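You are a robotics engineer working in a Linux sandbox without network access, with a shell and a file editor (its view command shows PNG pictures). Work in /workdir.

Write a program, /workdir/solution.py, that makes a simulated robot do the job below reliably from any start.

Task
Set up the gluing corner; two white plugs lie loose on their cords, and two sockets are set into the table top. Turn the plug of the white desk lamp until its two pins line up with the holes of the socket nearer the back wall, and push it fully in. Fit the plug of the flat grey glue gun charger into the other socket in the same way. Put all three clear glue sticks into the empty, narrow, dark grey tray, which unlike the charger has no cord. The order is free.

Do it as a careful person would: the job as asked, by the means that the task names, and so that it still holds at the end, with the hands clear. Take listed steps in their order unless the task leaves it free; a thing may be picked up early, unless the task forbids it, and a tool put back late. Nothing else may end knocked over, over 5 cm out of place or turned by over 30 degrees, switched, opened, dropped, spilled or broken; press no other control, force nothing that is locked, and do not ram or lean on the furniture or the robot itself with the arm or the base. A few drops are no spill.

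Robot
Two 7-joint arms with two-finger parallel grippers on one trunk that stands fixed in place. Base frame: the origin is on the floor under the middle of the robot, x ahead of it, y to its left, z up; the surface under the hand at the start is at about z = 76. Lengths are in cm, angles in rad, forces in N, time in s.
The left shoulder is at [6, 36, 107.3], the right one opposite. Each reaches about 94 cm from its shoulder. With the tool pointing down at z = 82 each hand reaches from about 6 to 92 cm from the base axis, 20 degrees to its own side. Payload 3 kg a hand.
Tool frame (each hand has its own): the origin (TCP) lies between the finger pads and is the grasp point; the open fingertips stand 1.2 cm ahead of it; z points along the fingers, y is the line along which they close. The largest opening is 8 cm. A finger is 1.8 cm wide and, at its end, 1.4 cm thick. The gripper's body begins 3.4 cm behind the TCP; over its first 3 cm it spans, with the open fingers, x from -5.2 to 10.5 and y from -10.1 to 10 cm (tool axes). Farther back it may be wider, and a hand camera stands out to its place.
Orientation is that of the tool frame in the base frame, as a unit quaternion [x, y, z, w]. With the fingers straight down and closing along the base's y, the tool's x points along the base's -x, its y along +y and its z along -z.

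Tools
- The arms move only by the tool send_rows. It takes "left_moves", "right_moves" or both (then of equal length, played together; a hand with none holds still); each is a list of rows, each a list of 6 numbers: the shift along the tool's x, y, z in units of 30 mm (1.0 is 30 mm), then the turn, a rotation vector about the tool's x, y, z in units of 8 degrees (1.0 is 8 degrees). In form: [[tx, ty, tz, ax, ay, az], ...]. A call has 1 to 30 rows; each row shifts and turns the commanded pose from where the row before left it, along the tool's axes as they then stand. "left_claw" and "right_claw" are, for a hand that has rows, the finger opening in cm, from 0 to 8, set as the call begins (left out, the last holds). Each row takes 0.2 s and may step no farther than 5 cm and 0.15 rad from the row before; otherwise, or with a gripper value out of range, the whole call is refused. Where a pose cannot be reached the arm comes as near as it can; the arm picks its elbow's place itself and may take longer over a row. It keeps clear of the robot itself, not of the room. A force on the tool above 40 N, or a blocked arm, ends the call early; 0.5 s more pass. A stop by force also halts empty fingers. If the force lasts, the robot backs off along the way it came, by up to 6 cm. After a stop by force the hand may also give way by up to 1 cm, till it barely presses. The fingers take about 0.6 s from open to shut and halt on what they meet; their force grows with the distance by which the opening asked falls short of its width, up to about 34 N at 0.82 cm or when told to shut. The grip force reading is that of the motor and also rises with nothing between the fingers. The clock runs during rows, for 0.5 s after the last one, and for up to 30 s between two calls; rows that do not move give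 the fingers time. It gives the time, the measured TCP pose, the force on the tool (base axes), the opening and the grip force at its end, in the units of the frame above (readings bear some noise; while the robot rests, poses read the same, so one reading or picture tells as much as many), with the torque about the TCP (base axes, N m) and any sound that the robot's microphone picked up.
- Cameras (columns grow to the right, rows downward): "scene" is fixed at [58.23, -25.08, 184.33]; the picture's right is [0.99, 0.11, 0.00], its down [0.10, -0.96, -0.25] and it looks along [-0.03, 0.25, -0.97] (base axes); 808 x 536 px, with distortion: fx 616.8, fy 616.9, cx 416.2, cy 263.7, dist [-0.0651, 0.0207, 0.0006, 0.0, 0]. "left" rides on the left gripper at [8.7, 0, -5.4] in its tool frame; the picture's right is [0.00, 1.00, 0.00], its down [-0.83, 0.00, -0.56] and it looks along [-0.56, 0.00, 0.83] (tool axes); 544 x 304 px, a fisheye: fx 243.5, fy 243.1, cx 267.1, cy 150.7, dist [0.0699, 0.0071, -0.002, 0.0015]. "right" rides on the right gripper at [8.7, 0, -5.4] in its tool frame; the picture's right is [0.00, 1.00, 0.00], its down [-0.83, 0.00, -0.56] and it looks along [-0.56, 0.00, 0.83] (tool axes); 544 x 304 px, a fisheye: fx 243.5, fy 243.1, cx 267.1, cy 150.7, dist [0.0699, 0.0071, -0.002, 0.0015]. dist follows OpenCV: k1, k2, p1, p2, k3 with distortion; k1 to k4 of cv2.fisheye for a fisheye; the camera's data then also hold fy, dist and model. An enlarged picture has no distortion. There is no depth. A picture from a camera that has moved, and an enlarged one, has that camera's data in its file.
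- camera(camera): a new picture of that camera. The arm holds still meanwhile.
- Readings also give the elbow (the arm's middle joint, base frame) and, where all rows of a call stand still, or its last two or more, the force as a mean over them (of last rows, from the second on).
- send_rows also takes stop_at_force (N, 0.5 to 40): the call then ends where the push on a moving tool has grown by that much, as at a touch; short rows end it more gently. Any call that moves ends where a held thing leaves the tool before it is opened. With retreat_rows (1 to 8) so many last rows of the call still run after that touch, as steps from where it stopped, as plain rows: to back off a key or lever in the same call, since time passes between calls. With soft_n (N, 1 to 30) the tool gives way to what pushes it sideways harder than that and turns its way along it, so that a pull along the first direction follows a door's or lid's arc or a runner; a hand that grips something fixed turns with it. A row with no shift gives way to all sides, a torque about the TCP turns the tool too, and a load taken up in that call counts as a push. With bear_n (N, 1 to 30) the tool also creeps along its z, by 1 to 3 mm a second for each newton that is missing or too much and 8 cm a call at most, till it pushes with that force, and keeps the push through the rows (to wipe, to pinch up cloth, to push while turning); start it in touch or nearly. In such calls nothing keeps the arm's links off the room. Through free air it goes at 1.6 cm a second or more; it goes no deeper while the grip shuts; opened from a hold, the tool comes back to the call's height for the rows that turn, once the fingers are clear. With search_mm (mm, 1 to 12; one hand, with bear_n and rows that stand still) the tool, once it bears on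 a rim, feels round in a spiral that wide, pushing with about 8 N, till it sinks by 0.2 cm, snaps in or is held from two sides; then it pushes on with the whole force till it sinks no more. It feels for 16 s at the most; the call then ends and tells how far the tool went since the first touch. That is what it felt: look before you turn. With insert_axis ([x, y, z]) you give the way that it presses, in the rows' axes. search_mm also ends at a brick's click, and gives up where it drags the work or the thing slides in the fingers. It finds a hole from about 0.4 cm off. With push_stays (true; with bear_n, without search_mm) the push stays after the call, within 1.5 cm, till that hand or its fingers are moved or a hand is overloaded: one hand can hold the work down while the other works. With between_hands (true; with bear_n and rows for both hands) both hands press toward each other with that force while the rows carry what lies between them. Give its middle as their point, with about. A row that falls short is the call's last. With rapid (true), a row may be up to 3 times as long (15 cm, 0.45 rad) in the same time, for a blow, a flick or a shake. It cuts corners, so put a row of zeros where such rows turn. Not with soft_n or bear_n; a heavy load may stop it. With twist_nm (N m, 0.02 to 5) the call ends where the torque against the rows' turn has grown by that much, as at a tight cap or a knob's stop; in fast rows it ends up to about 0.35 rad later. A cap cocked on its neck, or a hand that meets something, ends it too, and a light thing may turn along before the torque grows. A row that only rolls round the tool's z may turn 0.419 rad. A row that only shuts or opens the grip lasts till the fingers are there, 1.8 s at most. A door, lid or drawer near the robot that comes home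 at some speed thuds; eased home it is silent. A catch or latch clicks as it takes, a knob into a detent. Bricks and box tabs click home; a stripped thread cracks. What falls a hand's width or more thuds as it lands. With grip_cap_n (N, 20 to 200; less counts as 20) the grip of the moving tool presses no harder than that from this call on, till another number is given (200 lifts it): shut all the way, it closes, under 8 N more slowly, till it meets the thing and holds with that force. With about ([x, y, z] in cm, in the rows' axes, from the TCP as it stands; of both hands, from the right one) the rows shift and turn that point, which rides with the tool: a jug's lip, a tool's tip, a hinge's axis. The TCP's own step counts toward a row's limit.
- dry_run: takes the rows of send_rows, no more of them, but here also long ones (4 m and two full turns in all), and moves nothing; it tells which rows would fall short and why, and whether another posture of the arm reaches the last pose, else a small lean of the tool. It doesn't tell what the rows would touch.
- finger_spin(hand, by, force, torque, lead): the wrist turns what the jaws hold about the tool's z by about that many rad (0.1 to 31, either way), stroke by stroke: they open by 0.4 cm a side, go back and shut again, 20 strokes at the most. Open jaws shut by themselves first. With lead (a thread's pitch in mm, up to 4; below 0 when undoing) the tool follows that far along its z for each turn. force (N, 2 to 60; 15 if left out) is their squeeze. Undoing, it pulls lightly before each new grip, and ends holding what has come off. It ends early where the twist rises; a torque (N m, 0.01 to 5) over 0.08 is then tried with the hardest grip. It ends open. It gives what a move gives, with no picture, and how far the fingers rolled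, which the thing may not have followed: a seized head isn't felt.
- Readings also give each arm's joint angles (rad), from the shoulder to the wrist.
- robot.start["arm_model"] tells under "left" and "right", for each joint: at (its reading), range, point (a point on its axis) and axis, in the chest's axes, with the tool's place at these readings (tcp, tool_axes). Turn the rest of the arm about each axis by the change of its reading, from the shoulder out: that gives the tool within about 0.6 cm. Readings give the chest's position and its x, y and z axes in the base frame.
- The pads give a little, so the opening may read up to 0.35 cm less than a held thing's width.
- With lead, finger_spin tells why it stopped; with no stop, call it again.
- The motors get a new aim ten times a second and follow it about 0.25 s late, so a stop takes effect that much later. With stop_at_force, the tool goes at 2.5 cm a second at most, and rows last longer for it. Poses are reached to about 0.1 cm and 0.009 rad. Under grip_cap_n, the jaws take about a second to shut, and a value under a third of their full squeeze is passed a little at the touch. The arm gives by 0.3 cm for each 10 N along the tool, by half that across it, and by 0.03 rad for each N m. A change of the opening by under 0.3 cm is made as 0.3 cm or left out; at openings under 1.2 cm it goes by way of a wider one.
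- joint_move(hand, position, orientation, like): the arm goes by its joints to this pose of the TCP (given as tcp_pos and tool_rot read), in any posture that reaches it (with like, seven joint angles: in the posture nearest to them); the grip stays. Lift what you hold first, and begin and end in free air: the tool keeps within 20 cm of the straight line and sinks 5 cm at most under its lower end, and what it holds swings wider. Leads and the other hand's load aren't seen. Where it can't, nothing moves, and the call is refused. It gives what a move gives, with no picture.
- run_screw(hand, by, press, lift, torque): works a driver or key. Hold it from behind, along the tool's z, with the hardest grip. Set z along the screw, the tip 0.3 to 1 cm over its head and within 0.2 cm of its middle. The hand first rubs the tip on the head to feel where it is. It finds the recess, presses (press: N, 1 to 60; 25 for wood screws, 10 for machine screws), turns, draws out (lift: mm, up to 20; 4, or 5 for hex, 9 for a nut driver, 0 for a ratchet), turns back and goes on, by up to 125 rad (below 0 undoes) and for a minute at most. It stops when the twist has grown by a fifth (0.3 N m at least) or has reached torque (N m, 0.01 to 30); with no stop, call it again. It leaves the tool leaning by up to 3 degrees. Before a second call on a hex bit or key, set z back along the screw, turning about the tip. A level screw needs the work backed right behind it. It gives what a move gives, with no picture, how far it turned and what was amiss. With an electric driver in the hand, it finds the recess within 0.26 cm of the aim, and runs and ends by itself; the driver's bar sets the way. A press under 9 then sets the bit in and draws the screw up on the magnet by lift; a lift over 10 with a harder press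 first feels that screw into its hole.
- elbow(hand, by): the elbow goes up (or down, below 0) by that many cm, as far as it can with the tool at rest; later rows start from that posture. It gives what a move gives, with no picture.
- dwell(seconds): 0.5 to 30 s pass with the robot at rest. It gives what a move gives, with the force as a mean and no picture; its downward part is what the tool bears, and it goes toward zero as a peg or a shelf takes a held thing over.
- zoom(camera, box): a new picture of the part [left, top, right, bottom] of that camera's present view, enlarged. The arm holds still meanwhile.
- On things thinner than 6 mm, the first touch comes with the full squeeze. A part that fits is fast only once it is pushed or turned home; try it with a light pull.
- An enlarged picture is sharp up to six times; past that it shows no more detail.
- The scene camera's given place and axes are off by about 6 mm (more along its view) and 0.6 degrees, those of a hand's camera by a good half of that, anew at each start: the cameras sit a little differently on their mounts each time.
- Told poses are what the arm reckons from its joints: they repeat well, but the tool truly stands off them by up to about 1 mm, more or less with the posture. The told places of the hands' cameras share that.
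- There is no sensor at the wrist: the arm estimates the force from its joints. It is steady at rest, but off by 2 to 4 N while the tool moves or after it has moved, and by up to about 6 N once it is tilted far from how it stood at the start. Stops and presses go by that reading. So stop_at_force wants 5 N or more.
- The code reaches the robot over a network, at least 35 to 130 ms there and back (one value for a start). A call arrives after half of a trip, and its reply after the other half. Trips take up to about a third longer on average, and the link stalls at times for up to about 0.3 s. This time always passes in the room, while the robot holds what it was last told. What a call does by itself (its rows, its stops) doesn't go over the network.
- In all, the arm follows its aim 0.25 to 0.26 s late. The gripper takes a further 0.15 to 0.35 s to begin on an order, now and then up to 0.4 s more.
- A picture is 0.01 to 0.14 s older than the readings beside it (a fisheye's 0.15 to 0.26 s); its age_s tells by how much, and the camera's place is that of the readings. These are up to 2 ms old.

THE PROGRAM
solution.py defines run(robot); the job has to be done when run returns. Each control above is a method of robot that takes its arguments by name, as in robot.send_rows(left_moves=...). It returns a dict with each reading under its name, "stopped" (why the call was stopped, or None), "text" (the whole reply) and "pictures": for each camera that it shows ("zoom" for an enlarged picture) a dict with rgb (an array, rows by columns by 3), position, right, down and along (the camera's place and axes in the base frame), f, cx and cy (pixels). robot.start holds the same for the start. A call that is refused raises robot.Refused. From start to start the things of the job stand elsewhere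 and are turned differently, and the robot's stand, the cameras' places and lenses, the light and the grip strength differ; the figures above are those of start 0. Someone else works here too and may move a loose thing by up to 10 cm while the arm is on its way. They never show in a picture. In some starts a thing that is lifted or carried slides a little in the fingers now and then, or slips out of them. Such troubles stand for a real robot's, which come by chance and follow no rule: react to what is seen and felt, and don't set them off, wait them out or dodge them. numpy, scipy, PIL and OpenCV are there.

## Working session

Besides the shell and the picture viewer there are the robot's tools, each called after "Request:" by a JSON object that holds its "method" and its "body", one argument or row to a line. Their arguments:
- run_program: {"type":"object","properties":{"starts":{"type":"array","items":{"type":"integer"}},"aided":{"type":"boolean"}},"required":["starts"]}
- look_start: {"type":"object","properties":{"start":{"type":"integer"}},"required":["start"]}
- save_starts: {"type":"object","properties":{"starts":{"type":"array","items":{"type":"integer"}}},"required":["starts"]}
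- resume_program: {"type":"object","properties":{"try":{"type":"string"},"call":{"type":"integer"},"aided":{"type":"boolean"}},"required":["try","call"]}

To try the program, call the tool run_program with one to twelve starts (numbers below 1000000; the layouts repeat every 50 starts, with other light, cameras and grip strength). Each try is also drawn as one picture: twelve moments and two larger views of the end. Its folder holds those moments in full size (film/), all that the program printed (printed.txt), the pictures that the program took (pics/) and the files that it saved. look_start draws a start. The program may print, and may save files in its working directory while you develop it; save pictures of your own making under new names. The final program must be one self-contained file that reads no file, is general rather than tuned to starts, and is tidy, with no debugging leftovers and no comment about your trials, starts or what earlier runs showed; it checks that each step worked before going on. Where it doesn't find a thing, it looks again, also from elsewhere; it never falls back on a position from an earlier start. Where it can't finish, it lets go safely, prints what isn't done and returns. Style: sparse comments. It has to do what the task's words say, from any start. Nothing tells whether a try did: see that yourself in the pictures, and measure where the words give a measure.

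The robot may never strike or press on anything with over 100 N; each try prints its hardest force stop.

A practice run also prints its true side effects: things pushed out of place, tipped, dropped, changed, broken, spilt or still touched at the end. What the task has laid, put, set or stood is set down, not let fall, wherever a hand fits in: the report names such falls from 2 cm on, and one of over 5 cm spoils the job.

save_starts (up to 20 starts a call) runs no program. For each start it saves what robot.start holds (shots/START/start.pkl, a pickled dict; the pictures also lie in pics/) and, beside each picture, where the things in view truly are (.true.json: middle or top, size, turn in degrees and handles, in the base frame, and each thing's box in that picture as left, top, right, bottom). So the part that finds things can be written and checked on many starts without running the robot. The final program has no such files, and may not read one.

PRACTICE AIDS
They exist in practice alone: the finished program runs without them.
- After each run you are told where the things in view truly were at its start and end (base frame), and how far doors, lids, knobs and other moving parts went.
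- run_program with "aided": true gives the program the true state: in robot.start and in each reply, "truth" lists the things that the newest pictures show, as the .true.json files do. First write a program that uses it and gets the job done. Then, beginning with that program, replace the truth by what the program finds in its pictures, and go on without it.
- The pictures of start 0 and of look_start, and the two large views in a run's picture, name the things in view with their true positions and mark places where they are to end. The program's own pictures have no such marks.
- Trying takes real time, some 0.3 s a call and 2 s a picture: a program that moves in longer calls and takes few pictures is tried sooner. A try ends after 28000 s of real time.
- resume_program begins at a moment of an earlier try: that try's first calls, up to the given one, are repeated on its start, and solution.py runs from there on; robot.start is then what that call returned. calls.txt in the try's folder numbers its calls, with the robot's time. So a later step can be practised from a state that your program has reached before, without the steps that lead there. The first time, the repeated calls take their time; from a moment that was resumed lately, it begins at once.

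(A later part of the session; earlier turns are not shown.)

```bash
cd /workdir && wc -l src/*.py && cat src/j_job.py
```

```text
    89 src/a_geom.py
    97 src/b_kin.py
   118 src/c_cam.py
   170 src/d_fit.py
   421 src/e_find.py
   138 src/f_cord.py
   218 src/g_robot.py
   314 src/h_plan.py
   374 src/i_scene.py
   719 src/j_job.py
  2658 total
# ---------------------------------------------------------------- the job

AT_EDGE = np.array([-5.0, 0, -0.55])
LOOKOUTS = [(-62, 8), (-62, 40), (-38, 40), (-38, 8), (-14, 10)]
STICK_COUNT = 3
EASY_REACH = 79.0


def difference(a, b):
    return norm(a.centre - b.centre), norm(rotvec(a.frame.T @ b.frame))


def roll_of(plug):
    """How far a plug is rolled about its cord."""
    return np.arctan2(-plug.frame[2, 0], plug.frame[2, 2])


def righted(plug, most=None):
    """The plug rolled back toward upright, by default only if its roll is too small to be measured."""
    roll = roll_of(plug)
    most = max(0.3 - abs(roll), 0) if most is None else most
    return Pose(plug.centre, plug.frame @ rot([0, -np.clip(roll, -most, most), 0]), plug.score)


class Load:
    """A thing in a hand: its pose in the tool frame, and where it was picked up."""

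    def __init__(self, plan, held, blocks):
        self.arm, self.handling, self.held, self.blocks = plan.arm, plan.handling, held, blocks
        self.origin, self.left_at, self.wrist = self.pose, None, self.arm.joints[6]

    @property
    def pose(self):
        return self.arm.pose.carrying(self.held)

    def tool_at(self, pose):
        return pose.carrying(self.held.inverse())

    def lift(self):
        if not self.arm.go(self.arm.pose.centre + 2.5 * UP, pace=0.3, stop_at_force=30):
            raise Setback("the thing is stuck")

    def route(self, goals):
        goal, path = plan_carry(self.arm, self.blocks, self.handling, self.held.inverse(), goals)
        if not goal:
            raise Setback("the thing cannot be carried there in this grasp")
        return goal, path

    def carry(self, path, height, shift=(0, 0, 0)):
        """Follows a planned path, but ends above its goal, and shifted if there is room for that."""
        arm, paths = self.arm, np.array([path, path])
        paths[:, -1, :3] += height * UP + np.outer([1, 0], shift)
        paths[:, -2, :2], paths[:, -2, 2] = paths[:, -1, :2], paths[:, -2:, 2].max(1)
        (cost,), _ = play(arm.chain, arm.joints[None], paths[:1], self.blocks, arm.gap)
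        if not arm.follow(paths[int(cost >= BLOCKED)], pace=0.6):
            slipped = "left the tool" in str(arm.rig.state["stopped"])
            raise Slip("the thing slipped out") if slipped else Setback("the thing was held back")


class Job:
    def __init__(self, robot):
        self.rig = Rig(robot)
        self.scene = self.load = None
        self.stowed, self.failures, self.fetches = 0, collections.Counter(), collections.Counter()
        self.handlings = {name: copy.deepcopy(PLUG) for name in PLUGS}

    # -- getting about

    def travel(self, arm, target, claw=None, without=()):
        gap = arm.gap if claw is None else claw
        costs, _, paths = plan_travel(arm, self.scene.blocks(*without), waypoint(target.centre, target.frame)[None], gap)
        note("travel", arm.name, target.centre, costs[0])  # dbg
        if costs[0] >= BLOCKED:
            raise Setback("there is no clear way for the arm")
        if not arm.follow(paths[0], claw):
            raise Setback("the arm met something on its way")

    def park(self, arm, again=True):
        """Takes an arm to a place where it hides little from the overhead camera."""
        spots = [(40, 48, 106), (30, 56, 106), (42, 34, 108), (24, 62, 104), (48, 58, 108), (32, 40, 108)]
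        targets = np.array([(x, arm.side * y, z, 0, 0, np.pi + arm.side * 0.26) for x, y, z in spots])
        costs, joints, paths = plan_travel(arm, self.scene.blocks(), targets, arm.gap)
        centres, radii = arm.chain.links(joints)
        centres = np.concatenate([centres, targets[:, None, :3] + 6 * UP], 1)
        eye = self.rig.overhead.wide.position
        rays = unit(self.scene.area() - eye)
        offside = norm(np.cross((centres - eye)[:, :, None], rays))
        hidden = (offside < np.r_[radii + 1, 11][:, None]).any(1).mean(1)
        best = (costs + 60 * hidden + 0.1 * np.arange(len(spots))).argmin()
        if costs[best] > 5 or hidden[best] > 0.02: note("park", arm.name, best, costs, hidden)  # dbg
        if norm(targets[best, :3] - arm.pose.centre) > 1.5 and (costs[best] >= BLOCKED or not arm.follow(paths[best])):
            if again:
                arm.unwind()
                self.park(arm, False)

    def settle(self, arm, target):
        for _ in range(2):
            if norm(arm.pose.centre - target.centre) > 0.08 or difference(arm.pose, target)[1] > 0.015:
                arm.go(target.centre, target.frame, pace=0.5)

    # -- looking

    def find_table(self):
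        camera = self.rig.overhead
        for attempt in range(3):
            for guess in table_candidates([camera.picture()])[:1 + attempt]:
                view = camera.zoom(guess.world([-SOCKET_SPACING / 2, 0, 0]), 17)
                far, near = (fit_socket(view, socket, 1.2) for socket in Scene(guess).sockets.values())
                note("table", guess.score, far.score, near.score)  # dbg
                if min(far.score, near.score) > 0.25 and far.score + near.score > 0.85:
                    self.scene = Scene(Pose(far.centre, yawed(bearing(far.centre - near.centre))))
                    return
            for arm in self.rig.arms:
                arm.go([38 - 4 * attempt, arm.side * (46 + 8 * attempt), 108])
        raise Setback("the sockets cannot be seen")

    def measure_sockets(self):
        """Places the sockets by the hand camera, and corrects the overhead camera by them."""
        arm, scene = self.rig.arms[0], self.scene
        middle = scene.table.world([-SOCKET_SPACING / 2, 0, 0])
        out = bearing(middle - arm.chain.shoulder)
        self.travel(arm, Pose(middle - 9 * heading(out) + 18 * UP, tool_frame(out + np.pi, -0.35)), 6.0)
        arm.camera.calibrate()
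        found = [fit_socket(arm.camera.zoom(socket.centre, 8), socket, 3.0) for socket in scene.sockets.values()]
        note("sockets", [s.score for s in found])  # dbg
        check("socket", found[0].centre), check("socket", found[1].centre)  # dbg
        if min(socket.score for socket in found) < 0.3:
            return
        camera = self.rig.overhead
        seen = camera.present().project([socket.centre for socket in scene.sockets.values()])
        foot = np.r_[arm.camera.present().position[:2], PLATE_Z]
        real = np.array([socket.centre - foot for socket in found])
        real = foot + real * SOCKET_SPACING / norm(real[0] - real[1])
        check("socket", real[0]), check("socket", real[1])  # dbg
        scale = np.array([0.6, 0.6, 1.0, 0.01, 0.01, 0.01])

        def misfit(x):
            view = camera.wide.corrected(*np.split(x * scale, 2))
            return np.r_[(view.project(real) - seen).ravel() * view.pixel(middle) / 0.1, x]

        camera.shift, camera.turn = np.split(optimize.least_squares(misfit, np.zeros(6)).x * scale, 2)
        frame = yawed(bearing(real[0] - real[1]))
        scene.place(Pose(real.mean(0) + frame[:, 0] * SOCKET_SPACING / 2, frame))
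        scene.read_lamp([arm.camera.picture()])

    def survey(self):
        for arm in self.rig.arms:
            self.park(arm)
        camera = self.rig.overhead
        views = Survey(camera, camera.tiles(self.scene.area(), 0.08))
        self.scene.read_lamp(views)
        self.scene.read_light(views[0])
        self.scene.read_boxes(views)
        self.scene.read_plugs(views)
        for name, plug in self.scene.plugs.items(): check(name + " plug", plug.world([0, 0, -0.95]), plug.frame)  # dbg
        self.scene.read_sticks(views, 0.8 * (self.stowed >= STICK_COUNT))
        dump("survey", views=list(views), scene=self.scene)  # dbg
        return views

    def missing(self):
        """The readers for what is still needed but has not been seen."""
        scene = self.scene
        if len(scene.plugs) < len(PLUGS):
            yield scene.read_plugs
        if self.stowed < STICK_COUNT and not scene.tray:
            yield scene.read_boxes
        if self.stowed < STICK_COUNT and not scene.sticks:
            yield functools.partial(scene.read_sticks, least=0)

    def search(self, lookout):
        """Looks for what is missing with the nearer hand's camera, above the fingers in its picture."""
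        spot, area = self.scene.table.world([*lookout, 0]), self.scene.area()
        arm, other = sorted(self.rig.arms, key=lambda arm: norm(spot - arm.chain.shoulder))
        out = bearing(spot - arm.chain.shoulder)
        self.park(other)
        self.travel(arm, Pose(spot - 6 * heading(out) + 26 * UP, tool_frame(out + np.pi)), 6.0)
        arm.camera.calibrate()
        views = Survey(arm.camera, arm.camera.tiles(area[norm(area - spot) < 18], 0.08))
        views[0].size = views[0].size * [1, 0.7]
        for read in self.missing():
            read(views)
        note("searched", lookout, list(self.missing()) == [])  # dbg
        dump("search", views=list(views), scene=self.scene)  # dbg

    def look_at_plug(self, arm, plug):
        arm.camera.calibrate()
        view = arm.camera.zoom(plug.centre, 6)
        dump("plug", view=view, plug=plug, scene=self.scene)  # dbg
        found = fit_plug(view, plug.centre, 1.6, self.scene, plug.yaw)
        note("plug seen", found.centre - plug.centre, found.score, np.degrees(found.tilt))  # dbg
        check("plug", found.world([0, 0, -0.95]), found.frame)  # dbg
        if found.score < 0.28:
            self.scene.mirages.append(plug.centre)
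            raise Setback("the plug is not where it was")
        return righted(found)

    def inspect(self, plug):
        """Looks at a plug from the side."""
        arm = self.rig.arms[0]
        out = (plug.centre - arm.chain.shoulder) * [1, 1, 0]
        back = unit(out) * max(norm(out) - EASY_REACH + 6, 6)
        self.travel(arm, Pose(plug.centre - back + 12 * UP, tool_frame(bearing(-out), -0.2)), 6.0)
        return self.look_at_plug(arm, plug)

    def look_at_held_plug(self, felt=None):
        arm, held = self.load.arm, self.load.held
        note("gap", arm.gap)  # dbg
        if not -0.5 < arm.gap - 2 * PLUG_HALF[np.abs(held.frame[1]).argmax()] < 0.3:
            raise Setback("the plug is not squarely in the fingers")
        view = arm.camera.zoom(self.load.pose.centre, 3.8)
        floor = float(self.scene.floor(self.load.pose.centre)) + 0.1
        dump("held", view=view, tool=arm.pose, held=held, floor=floor, gap=arm.gap, felt=felt)  # dbg
        self.load.held = fit_held_plug(view, arm.pose, held, floor, felt)
        note("held", self.load.held.centre, "was", held.centre, np.degrees(rotvec(self.load.held.frame @ held.frame.T)), self.load.held.score)  # dbg
        check("plug", self.load.pose.world([0, 0, -0.95]), self.load.pose.frame)  # dbg

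    def look_at_stick(self, arm, stick):
        arm.camera.calibrate()
        views = Survey(None, [arm.camera.zoom(stick.centre, 10)])
        dump("stick", view=views[0], stick=stick, scene=self.scene)  # dbg
        top = TopView(views, stick.centre, 0.0, (-11, 11), (-11, 11), 0.1)
        found = [other for other in self.scene.sticks_in(top, views, 3, [stick]) if segment_gap(other, stick) < 2]
        if not found:
            self.scene.mirages.append(stick.centre)
            raise Setback("the glue stick is not where it was")
        along = found[0].local(stick.centre)[0]
        if 0.7 < abs(along) < 2:
            found[0].centre = found[0].world([along / 2, 0, 0])
        check("stick", found[0].centre, found[0].frame)  # dbg
        return found[0]

    # -- handling

    def take(self, thing, choose, look, without=()):
        """Goes over a thing, looks at it again and grasps it; returns the plan, if there is one."""
        for looks in range(3):
            plan = choose(thing)
            if plan is None:
                return None
            arm, tool = plan.arm, thing.carrying(plan.grasp)
            tool.frame = yawed(plan.skew) @ tool.frame
            note("plan", arm.name, plan.cost, "grasp", plan.grasp.centre, np.degrees(np.arcsin(plan.grasp.frame[2, 0])), "skew", np.degrees(plan.skew), "goal", self.scene.table.local(plan.goal.centre), "turn", np.degrees(plan.goal.turn))  # dbg
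            shift, turn = difference(arm.pose, tool.raised(HOVER))
            if looks and shift < 3 and turn < 0.5:
                break
            for other in self.rig.arms:
                if other is not arm and other.pose.centre[2] < TABLE_Z + 27:
                    self.park(other)
            self.travel(arm, tool.raised(HOVER), max(plan.handling.opening, 5.8), without)
            if looks < 2:
                thing = look(arm, thing)
        arm.go(tool.centre + 3 * UP, tool.frame, plan.handling.opening, pace=0.5)
        reached = arm.go(tool.centre, tool.frame, pace=0.4, stop_at_force=12)
        if not reached and arm.pose.centre[2] > tool.centre[2] + 0.5:
            raise Setback("the fingers came down on something")
        arm.grip(0)
        self.load = Load(plan, arm.pose.inverse().carrying(tool.carrying(plan.grasp.inverse())),
                         self.scene.blocks(*without))
        return plan

    def let_go(self):
        load, self.load = self.load, None
        load.left_at = load.pose
        note("let go", load.arm.gap)  # dbg
        load.arm.grip(np.clip(load.arm.gap * 1.25, load.handling.release, 8.0))
        load.arm.go(load.arm.pose.centre + HOVER * UP, pace=0.5)

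    def set_down(self, goals):
        """Leaves the thing in hand on the table, at the best of some places."""
        _, path = self.load.route(goals)
        self.load.carry(path, 2.5)
        self.load.arm.go(path[-1, :3], pace=0.3, stop_at_force=10)
        self.let_go()

    def put_back(self, goals=()):
        """Sets down what the hand holds, where it was picked up or at one of these places near there."""
        load, arm = self.load, self.load.arm
        arm.grip(0)
        if arm.gap < 0.25:
            return
        home = min(goals_at(load.pose, load.origin), key=lambda goal: abs(arm.joints[6] - load.wrist - goal.turn))
        least = min((goal.cost for goal in goals), default=0)
        goals = [Goal(goal, goal.cost - least, goal.turn + home.turn) for goal in goals]
        if goals or norm(load.pose.centre - home.centre) > 0.5:
            try:
                return self.set_down([*goals, Goal(home, 20, home.turn)])
            except Setback:
                arm.go(arm.pose.centre + (home.centre - load.pose.centre)[2] * UP, pace=0.3, stop_at_force=10)
        self.let_go()

    def recover(self):
        """Puts back what a hand still holds, and lifts the hands off the table."""
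        if self.load:
            self.put_back()
        self.load = None
        for arm in self.rig.arms:
            if arm.pose.centre[2] < TABLE_Z + 8:
< truncated lines 310-445 >
...(self.inspect(scene.plugs[name]))
        load = self.load
        self.fetches[name] += not (plan and plan.goal.ending)
        if not plan:
            return self.draw_nearer(name, blocks)
        try:
            if plan.goal.ending:
                plan.grasp.score += 2
                self.plug_in(name, endings)
            else:
                load.lift()
                self.set_down([plan.goal])
        except Setback:
            if self.load and norm((load.origin.centre - load.arm.chain.shoulder)[:2]) > EASY_REACH + 5:
                self.put_back(self.handier_goals(load.arm, blocks, name, endings, load.origin))
            raise
        finally:
            scene.moved(name, load.pose if self.load else load.left_at)

    def plug_in(self, name, endings):
        arm, load, socket = self.load.arm, self.load, self.scene.sockets[name]
        self.look_at_held_plug()
        if norm(load.held.centre) > 2.2:
            raise Setback("the fingers hold the plug too near its edge")
        load.lift()
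        self.look_at_held_plug()
        for _ in range(6):
            goal, path = load.route(self.plug_goals(endings, load.pose))
            seat = goal.ending.seat
            endings = [Ending(seat, 0.0, seat, 0.0, DIRECT)]
            note("pivot" if goal.facing.any() else "seat", "tilt", np.degrees(goal.tilt), "via", self.scene.table.local(goal.via[:3])[:2], goal.via[2:])  # dbg
            if goal.facing.any():
                self.pivot(socket, goal, path)
            elif self.align(socket, goal, path) and self.insert(name, seat):
                return
            else:
                arm.go(arm.pose.centre + 3 * UP, pace=0.3)
                self.look_at_held_plug()
        raise Setback("the pins do not find the holes")

    def pivot(self, socket, goal, path):
        """Turns the plug in the fingers: the plate's edge holds its pins back while the hand moves over them."""
        load, arm = self.load, self.load.arm
        load.carry(path, 2)
        self.look_at_held_plug()
        grasp, seat = load.held.inverse(), goal.ending.seat
        frames, costs = lean_costs(arm, load.blocks, seat.world([grasp.centre]), goal.facing)
        beyond = rot(0.25 * socket.frame[:, 1])
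        shares = np.r_[0, np.linspace(0, 1, 7)][:, None]
        tools, plugs = (rot(shares * rotvec(beyond @ end @ start.T)) @ start
                        for start, end in ((arm.pose.frame, frames[costs.argmin()]), (load.pose.frame, seat.frame)))
        pins = socket.world(AT_EDGE + np.outer([0, 0.7, 0.85, 0.95, 0.95, 0.95, 0.95, 0.95], [1, 0, 0]))
        path = np.concatenate([[arm.point], waypoint(pins + plugs @ (grasp.centre - PIN_ENDS), tools)])
        path[:, 5] = np.unwrap(path[:, 5])
        arm.follow(path, pace=0.3)
        arm.nudge(np.zeros(3)); note("pivoted", arm.force, arm.pose.centre - path[-1, :3], "lean", np.degrees(np.arcsin(tools[[0, -1], 2, 0])), "rel", np.degrees(rotvec(tools[-1].T @ plugs[-1] @ load.held.frame.T)))  # dbg
        likely = tools[-1].T @ plugs[-1]
        load.held = Pose(-likely @ grasp.centre, likely)
        arm.go(arm.pose.centre - 1.0 * socket.frame[:, 0], pace=0.3)
        arm.go(arm.pose.centre + 3 * UP, pace=0.3)
        self.look_at_held_plug(Pose(socket.world(AT_EDGE - [0.1, 0, 0]), socket.frame))

    def align(self, socket, goal, path):
        """Brings the pins just over the holes, as the hand camera sees both; False if the plug slipped too far."""
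        load, arm = self.load, self.load.arm
        planned = load.tool_at(goal)
        lens = planned.world(arm.camera.place) - goal.centre
        ahead, lift = unit(planned.frame[:, 0] * [1, 1, 0]), 5.0
        shadow = max(dot(lens, ahead) + (2 - dot(lens, ahead)) * (lens[2] + lift + 1.2) / (lens[2] + z) for z in (-1.2, 1.2))
        load.carry(path, lift, -ahead * np.clip(shadow + 2.7, 0, 5))
        if planned.frame[2, 2] > -0.85 and room_for_elbow(arm, load.blocks, planned):
            self.rig.call("elbow", hand=arm.name, by=20)
        view = arm.camera.zoom(socket.centre, 5.5)
        dump("socket", view=view, socket=socket)  # dbg
        found = fit_socket(view, socket, 0.8)
        note("socket seen", found.centre - socket.centre, np.degrees(rotvec(found.frame @ socket.frame.T))[2], found.score)  # dbg
        check("socket", found.centre)  # dbg
        goal.ending.seat.centre = (found if found.score > 0.3 else socket).world(SEATED)
        for height in (1.5, 0.5):
            self.look_at_held_plug()
            target = load.tool_at(goal)
            if norm(rotvec(target.frame.T @ planned.frame)) > 0.14:
                return False
            target.frame = rot(rotvec(target.frame @ planned.frame.T) * [0.5, 0.5, 1]) @ planned.frame
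            pins = goal.ending.seat.world(PIN_ENDS) + (PIN_LENGTH + height) * UP
            target.centre = pins - target.frame @ load.held.world(PIN_ENDS)
            arm.go(target.centre, target.frame, pace=0.4)
        self.settle(arm, target)
        return True

    def push(self, arm, rest, limit, line=UP):
        """Pushes down a line up to a force, giving way across it, and eases off again; True if something snapped in."""
        aim, give, side, snapped = arm.pose.centre[2], 1 / 60, np.zeros(3), False
        for _ in range(14):
            push = arm.force - rest
            if push[2] > (22 if snapped else limit):
                break
            before, side = side, push - line * push[2] / line[2]
            give *= 0.4 if dot(side, before) < -16 else 1
            step = np.clip((36 - push[2]) / 30, 0.1, 0.4)
            reply = arm.nudge(np.clip(give * side, -0.2, 0.2) - step * UP)
            aim, snapped = aim - step, snapped or "snap" in reply["text"]
            note("push", arm.pose.centre[2], arm.force - rest, snapped)  # dbg
            if reply["stopped"]:
                return snapped
        arm.nudge((arm.pose.centre[2] - aim) * UP)
        note("eased", arm.pose.centre[2], arm.force - rest)  # dbg
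        return snapped

    def insert(self, name, seat):
        """Feels the pins into the holes and pushes the plug home; False if the holes were missed."""
        scene, load, arm = self.scene, self.load, self.load.arm
        depth = lambda: seat.centre[2] + PIN_LENGTH - load.pose.centre[2]
        arm.nudge(np.zeros(3))
        rest = arm.force
        heard = arm.nudge(-1.6 * UP, stop_at_force=10)["text"]
        note("touch", depth(), arm.force - rest)  # dbg
        if depth() < -0.6:
            raise Setback("something lies on the socket")
        if depth() < 0.45:
            heard += arm.send(np.zeros((2, 6)), bear_n=12, search_mm=5, insert_axis=(-UP @ arm.pose.frame).tolist())["text"]
            note("search", depth(), arm.force - rest)  # dbg
        straight = abs(load.held.inverse().centre[1]) < 0.9
        snapped = self.push(arm, rest, 0 if depth() < 0.35 else 33 if straight else 14) or "snap" in heard
        self.look_at_held_plug()
        reached = depth()
        note("end", reached, arm.force - rest, snapped)  # dbg
        if not snapped and reached < 0.5:
            return False
        self.let_go()
        if (not snapped or reached < PIN_LENGTH - 0.22) and not self.press(arm, name, seat, snapped):
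            scene.moved(name, seat)
            self.free_cord(name, seat)
            if not self.press(arm, name, seat, snapped):
                raise Setback("the plug does not go fully in")
        scene.homes[name] = seat
        return True

    def press(self, arm, name, seat, snapped):
        """Pushes a plug that stands in its holes home with the shut fingertips; True if it got there."""
        top = seat.world(SEATED)
        tool, tip = plan_press(arm, self.scene.blocks(name + " plug"), top)
        if not tool:
            raise Setback("the top of the plug is out of reach")
        note("press lean", np.degrees(tool.tilt) - 180)  # dbg
        self.travel(arm, tool.raised(4), 0.0)
        self.settle(arm, tool.raised(PIN_LENGTH + 0.3))
        arm.nudge(np.zeros(3))
        rest = arm.force
        heard = arm.nudge(-(PIN_LENGTH + 0.3) * UP, stop_at_force=10)["text"]
        note("press touch", arm.pose.world(tip) - top, arm.force - rest)  # dbg
        snapped = self.push(arm, rest, 33, arm.pose.world(tip) - self.scene.sockets[name].centre + 0.5 * UP) or snapped or "snap" in heard
        felt = arm.pose.world(tip)[2] - top[2]
        note("pressed", arm.pose.world(tip) - top, snapped)  # dbg
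        arm.go(arm.pose.centre + 2 * UP, pace=0.5)
        arm.go(arm.pose.centre + 5 * UP, claw=PLUG.opening, pace=0.5)
        seen = fit_plugged(arm.camera.zoom(top, 5), self.scene.sockets[name])
        note("press seen", seen.centre - seat.centre, seen.score); check("plug", seen.world([0, 0, -0.95]), seen.frame)  # dbg
        low, high = sorted([felt, seen.centre[2] - seat.centre[2]])
        return seen.score > 0.25 and (low < 0.25 if snapped else low < 0.12 and high < 0.4)

    # -- glue sticks

    def tray_goals(self, stick):
        tray = self.scene.tray
        local = [0, (-0.7, 0.7, 0)[self.stowed % 3], -0.3 + 0.75 * (self.stowed > 0)]
        return [goal for turn in (0, np.pi) for goal in goals_at(stick, Pose(tray.world(local), tray.frame @ yawed(turn)))]

    def staging_goals(self, blocks, stick):
        """Bare places toward the tray, for a stick that cannot be brought into it in one grasp."""
        scene, goals = self.scene, []
        for far, way, turn in itertools.product((7, 13, 22), np.arange(8) * np.pi / 4, (-0.6, 0, 0.6)):
            pose = Pose(stick.centre + far * heading(way), yawed(turn) @ stick.frame)
            line = pose.world(np.outer([-5, 0, 5], [1, 0, 0]))
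            if scene.bare(line).all() and all(scene.vacant(blocks, point, 5.0) for point in line):
                goals.append(Goal(pose, 0.3 * norm(pose.centre - scene.tray.centre), turn))
        return goals

    def plan_stick(self, stick):
        scene, arms, goals = self.scene, self.rig.arms, self.tray_goals(stick)
        blocks, tray = scene.blocks("tray"), [Block(scene.tray, -TRAY_HALF, TRAY_HALF)]
        for staging in (False, True):
            goals = self.staging_goals(blocks + tray, stick) if staging else goals
            for handling, skews in ((STICK, [0]), (STICK_NARROW, [0]), (STICK_ASKEW, [-20, 20, -40, 40])):
                plan = goals and plan_move(arms, blocks, handling, stick, goals, np.radians(skews), container=tray)
                if plan:
                    return plan
        plan = plan_move(arms, blocks, STICK_NARROW, stick, self.tray_goals(stick))
        scene.mirages += [stick.centre] * (plan is None)
        return plan

    def stow(self, stick):
        scene = self.scene
        plan = self.take(stick, self.plan_stick, self.look_at_stick, ("tray",))
        if not plan:
            raise Setback("no grasp was found")
        arm, load = plan.arm, self.load
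        if not 0.25 < arm.gap < 1.0:
            raise Setback("the glue stick is not in the fingers")
        if flat_gap(scene.tray, TRAY_HALF, plan.goal.centre) > 0:
            return self.set_down([plan.goal])
        load.held.centre[1] = 0
        goal, path = load.route(self.tray_goals(load.pose))
        load.carry(path, 3.5)
        view = arm.camera.zoom(scene.tray.centre, 11)
        dump("tray", view=view, tray=scene.tray, tool=arm.pose, held=load.held, scene=scene)  # dbg
        tray = fit_tray(view, scene.tray, (4, 2))
        note("tray", tray.centre - scene.tray.centre, tray.score, arm.gap)  # dbg
        check("tray", tray.centre, tray.frame)  # dbg
        check("stick", load.pose.centre, load.pose.frame)  # dbg
        if tray.score < 0.5 or norm(tray.centre - scene.tray.centre) > 1.5:
            scene.tray = None
            raise Setback("the tray is not where it was")
        target = load.tool_at(tray.carrying(scene.tray.inverse().carrying(goal)))
        scene.tray = tray
        self.settle(arm, target.raised(2.5))
        arm.go(target.centre, target.frame, pace=0.3, stop_at_force=10)
        self.let_go()
        dump("stowed", view=arm.camera.zoom(scene.tray.centre, 9), tray=tray, tool=arm.pose)  # dbg
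        self.stowed += 1

    def stow_sticks(self):
        for stick in self.scene.sticks[:max(STICK_COUNT - self.stowed, 1)]:
            self.stow(stick)
            self.failures["sticks"] = 0

    # -- the whole job

    def hindrance(self, name):
        """How much the other plug, its cord and the charger are in this one's way."""
        scene, plug, socket = self.scene, self.scene.plugs[name], self.scene.sockets[name]
        if scene.seated(OTHER[name]):
            return 0.0
        crowded = scene.cord_gap(OTHER[name], np.array([socket.centre, plug.centre])) < 3.5
        covered = name == "lamp" and scene.charger_gap(np.array([socket.centre, *scene.cords[name]])) < 1
        return crowded @ [0.8, 0.3] + covered + 0.04 * scene.tangled(name) * norm(plug.centre - socket.centre)

    def steps(self):
        """What can be done next, each with its rank and name."""
        scene, steps = self.scene, []
        if scene.sticks and scene.tray and self.stowed < STICK_COUNT + 2:
            steps.append((0.0, "sticks", self.stow_sticks))
        for k, name in enumerate(PLUGS):
            if name in scene.plugs and not scene.seated(name):
                steps.append((0.1 + 0.1 * k + self.hindrance(name), name, functools.partial(self.connect, name)))
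        return [(rank + 0.6 * self.failures[name], name, act) for rank, name, act in steps if self.failures[name] < 6]

    def next_step(self):
        self.survey()
        for lookout in LOOKOUTS:
            if not self.steps() and any(self.missing()):
                with contextlib.suppress(Setback):
                    self.search(lookout)
        return min(self.steps(), default=None)

    def undone(self):
        left = [f"the {name}'s plug is not in its socket" for name in PLUGS
                if not (self.scene and self.scene.seated(name))]
        return left + ["not all glue sticks are in the tray"] * (self.stowed < STICK_COUNT)

    def work(self):
        self.find_table()
        self.measure_sockets()
        for _, name, act in itertools.islice(iter(self.next_step, None), 24):
            note("STEP", name)  # dbg
            try:
                act()
            except Setback as setback:
                print(f"Setback ({name}): {setback}")
                note("SETBACK", setback)  # dbg
                self.failures[name] += setback.weight
                self.recover()
                if 3 <= self.failures[name] < 4:
                    for arm in self.rig.arms:
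                        arm.unwind()
        dump("final", view=self.rig.overhead.zoom(self.scene.table.world([-20, 10, 0]), 26))  # dbg


def run(robot):
    job = Job(robot)
    try:
        job.work()
    except Setback as setback:
        print("Giving up:", setback)
        job.recover()
    for line in job.undone():
        print("Not done:", line)
```

```bash
cd /workdir && sed -n 305,450p src/j_job.py
```

```text
        goals = []
        for ending in endings:
            seat, cost, turn = ending.seat, ending.cost, ending.turn - wrap(plug.yaw - ending.start.yaw)

            def pitched(pitch, pins):
                frame = rot(-across * pitch) @ seat.frame
                return Pose(pins - frame @ PIN_ENDS, frame)

            edge = seat.centre - SEATED + self.scene.table.frame @ AT_EDGE
            goals += [Goal(pitched(pitch, seat.world(PIN_ENDS + short * UP)), cost + 20 * (abs(pitch) + short), turn, ending)
                      for pitch in (0, -0.09, 0.09) for short in (0, 0.6)]
            goals += [Goal(pitched(pitch, edge), cost + 5, turn, ending, facing)
                      for facing in (outward, -outward) for pitch in (0, 0.25, 0.5)]
        return goals

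    def handier_goals(self, arm, blocks, name, endings, plug):
        """Places near a plug where it can be grasped squarely even after its cord has sprung back, or else nearer ones."""
        scene, cord, frame = self.scene, self.scene.cord(name), righted(plug, np.pi).frame
        shifts = [np.zeros(3)] + [far * heading(way) for far in (3, 6, 9, 12) for way in np.arange(8) * np.pi / 4]
        moves = np.array([shift + turn * UP for shift in shifts for turn in np.radians(np.arange(-90, 91, 30))
                          if scene.vacant(blocks, plug.centre + shift, 3.0)])
        if not len(moves):
            return []

        def standing(move, frame):
            return Pose(np.r_[plug.centre[:2] + move[:2], TABLE_Z + rest_height(frame)], yawed(move[2]) @ frame)

        def cost_from(move):
            pose = standing(move, frame)
            return pairings(arm, blocks, PLUG, pose, self.plug_goals(endings, pose))[2].min(initial=np.inf)

        trail = cord.carry(moves)
        lasting = cord.ends(cord.release(trail[-1]))[:, 0] - cord.ends(cord.rest)[:, 0]
        efforts = norm(moves * [0.3, 0.3, 1]) + scene.upset(name, cord, trail) + 8 + 3 * self.fetches[name]
        efforts += 0.1 * (norm(plug.centre + moves - scene.sockets[name].centre) - 12)
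        efforts += [4 * (name == "lamp") * scene.drag(name, standing(move, frame)) for move in moves]
        out = (plug.centre - arm.chain.shoulder)[:2]
        gains = norm(out) - np.maximum(norm(out + lasting[:, :2]), EASY_REACH)
        costs = {k: efforts[k] + 24 - 1.5 * gains[k] for k in np.argsort(efforts - 1.5 * gains)[:8] if gains[k] > 1.5}
        handy = ((k, cost_from(lasting[k])) for k in np.argsort(efforts))
        for k, cost in itertools.islice(((k, cost) for k, cost in handy if cost < BLOCKED), 24):
            costs[k] = efforts[k] + (cost + min(cost_from(moves[k]), cost + 16)) / 2
        frames = [frame] + [righted(plug, most).frame for most in (0, 0.5, 0.8, 1.1) if most + 0.15 < abs(roll_of(plug))]
        return [Goal(standing(moves[k], frame), cost + 12 * abs(frame[2, 0]), moves[k, 2])
                for k, cost in costs.items() for frame in frames]

    def plan_plug(self, blocks, name, endings, plug):
        arms = self.rig.arms[:1]
        skews = np.radians([0, -11, 11, -22, 22])
        plan = plan_move(arms, blocks, self.handlings[name], plug, self.plug_goals(endings, plug), skews)
        if plan and plan.cost < 22:
            return plan
        goals = self.handier_goals(arms[0], blocks, name, endings, plug)
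        handling = PLUG_FALLEN if abs(roll_of(plug)) > 0.45 else PLUG_CORNERS
        return goals and plan_move(arms, blocks, handling, plug, goals, limit=plan.cost if plan else BLOCKED) or plan

    def pull_cord(self, path, blocks, goals_for, heights):
        """Pinches a cord somewhere along a path, at the first of these heights where it runs, and pulls it to a goal."""
        arm, best = self.rig.arms[0], None
        for k in range(1, len(path) - 1):
            bit = Pose(path[k] + 1.5 * UP, yawed(bearing(path[k + 1] - path[k - 1])))
            goals = goals_for(k * CORD_STEP, bit)
            plan = goals and plan_move([arm], blocks, CORD, bit, goals, limit=best.cost if best else BLOCKED)
            if plan:
                best, tool = plan, bit.carrying(plan.grasp)
        if not best:
            raise Setback("the cord cannot be reached")
        note("tug", self.scene.table.local(tool.centre), self.scene.table.local(best.goal.centre), best.cost, np.degrees(tool.tilt), np.degrees(best.goal.turn))  # dbg
        self.travel(arm, tool.raised(HOVER), CORD.opening)
        for height in heights:
            arm.grip(CORD.opening)
            arm.go(tool.centre + height * UP, pace=0.4, stop_at_force=10)
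            arm.grip(0)
            arm.camera.picture(); note("pinch", height, arm.gap)  # dbg
            if arm.gap > 0.2:
                goal, way = plan_carry(arm, blocks, CORD, best.grasp, [best.goal])
                if goal:
                    arm.follow(way, pace=0.4, stop_at_force=12)
                arm.go(np.r_[arm.pose.centre[:2], CORD_Z + 0.5], pace=0.4, stop_at_force=10)
                arm.camera.picture(); note("tugged", arm.gap)  # dbg
                break
        arm.grip(CORD.release)
        arm.go(arm.pose.centre + HOVER * UP, pace=0.5)
        arm.camera.picture()  # dbg

    def draw_nearer(self, name, blocks):
        """Draws a plug that the fingers cannot take nearer by its cord."""
        scene = self.scene
        path, outlet = scene.cords[name], scene.outlet(name)
        out = (scene.plugs[name].centre - self.rig.arms[0].chain.shoulder) * [1, 1, 0]
        shifts = [far * heading(way) for far in (4, 7, 10) for way in np.arange(16) * np.pi / 8]

        def goals_for(along, bit):
            slack = len(path) * CORD_STEP - along - 1.5
            return [Goal(Pose(bit.centre + shift, bit.frame), 12 + 0.4 * along + norm(out + shift) - norm(out), 0.0)
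                    for shift in shifts if norm(out + shift) < norm(out) - 2
                    and scene.vacant(blocks, bit.centre + shift, 1.5)
                    and (outlet is None or norm(bit.centre + shift - outlet) < slack)]

        self.pull_cord(path[:-11], blocks, goals_for, (2.5, 0.8, -0.8))

    def free_cord(self, name, seat):
        """Draws a cord out from under its plug and lays it behind the plate, whose edge then holds it back."""
        path = self.scene.caught_strand(name, seat, self.survey())[:12]
        self.scene.plugs[name] = seat.raised(0.6)
        self.scene.jams.append((seat, self.scene.devices.get(name, seat).centre))
        bend, way = seat.world([0, -5, 0]), seat.frame @ unit([np.sign(seat.local(path[0])[0]), -0.35, 0])
        note("strand", seat.local(path[::3])[:, :2])  # dbg
        if not self.scene.on_table(bend + CORD_LENGTH[name] * way, 0):
            raise Setback("the plug stands on its cord")

        def goals_for(along, bit):
            pivot = np.r_[bend[:2], bit.centre[2]]
            length, turn = norm(bit.centre - pivot), wrap(bearing(way) - bit.yaw)
            via = np.r_[(pivot + length * unit(way + unit(bit.centre - pivot)))[:2], 0, 0]
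            return [Goal(Pose(pivot + length * way, yawed(share * turn) @ bit.frame), along + 2 - 2 * share,
                         share * turn, via=via) for share in (0, 0.5, 1)]

        self.pull_cord(path, self.scene.blocks("charger"), goals_for, (-0.2, -1.0))

    def connect(self, name):
        """Takes a plug to its socket and pushes it home, or else to a place from where that can be done."""
        scene, socket, own = self.scene, self.scene.sockets[name], [name + " plug"]
        if name == "charger" and scene.charger_gap(socket.centre) < 5:
            own.append("charger")
        blocks, endings = scene.blocks(*own), scene.endings(name, self.rig.arms[0].chain.shoulder)
        take = functools.partial(self.take, choose=functools.partial(self.plan_plug, blocks, name, endings),
                                 look=self.look_at_plug, without=own)
        plan = take(righted(scene.plugs[name])) or take(self.inspect(scene.plugs[name]))
        load = self.load
        self.fetches[name] += not (plan and plan.goal.ending)
        if not plan:
            return self.draw_nearer(name, blocks)
        try:
            if plan.goal.ending:
                plan.grasp.score += 2
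                self.plug_in(name, endings)
            else:
                load.lift()
                self.set_down([plan.goal])
        except Setback:
            if self.load and norm((load.origin.centre - load.arm.chain.shoulder)[:2]) > EASY_REACH + 5:
                self.put_back(self.handier_goals(load.arm, blocks, name, endings, load.origin))
            raise
        finally:
            scene.moved(name, load.pose if self.load else load.left_at)
```

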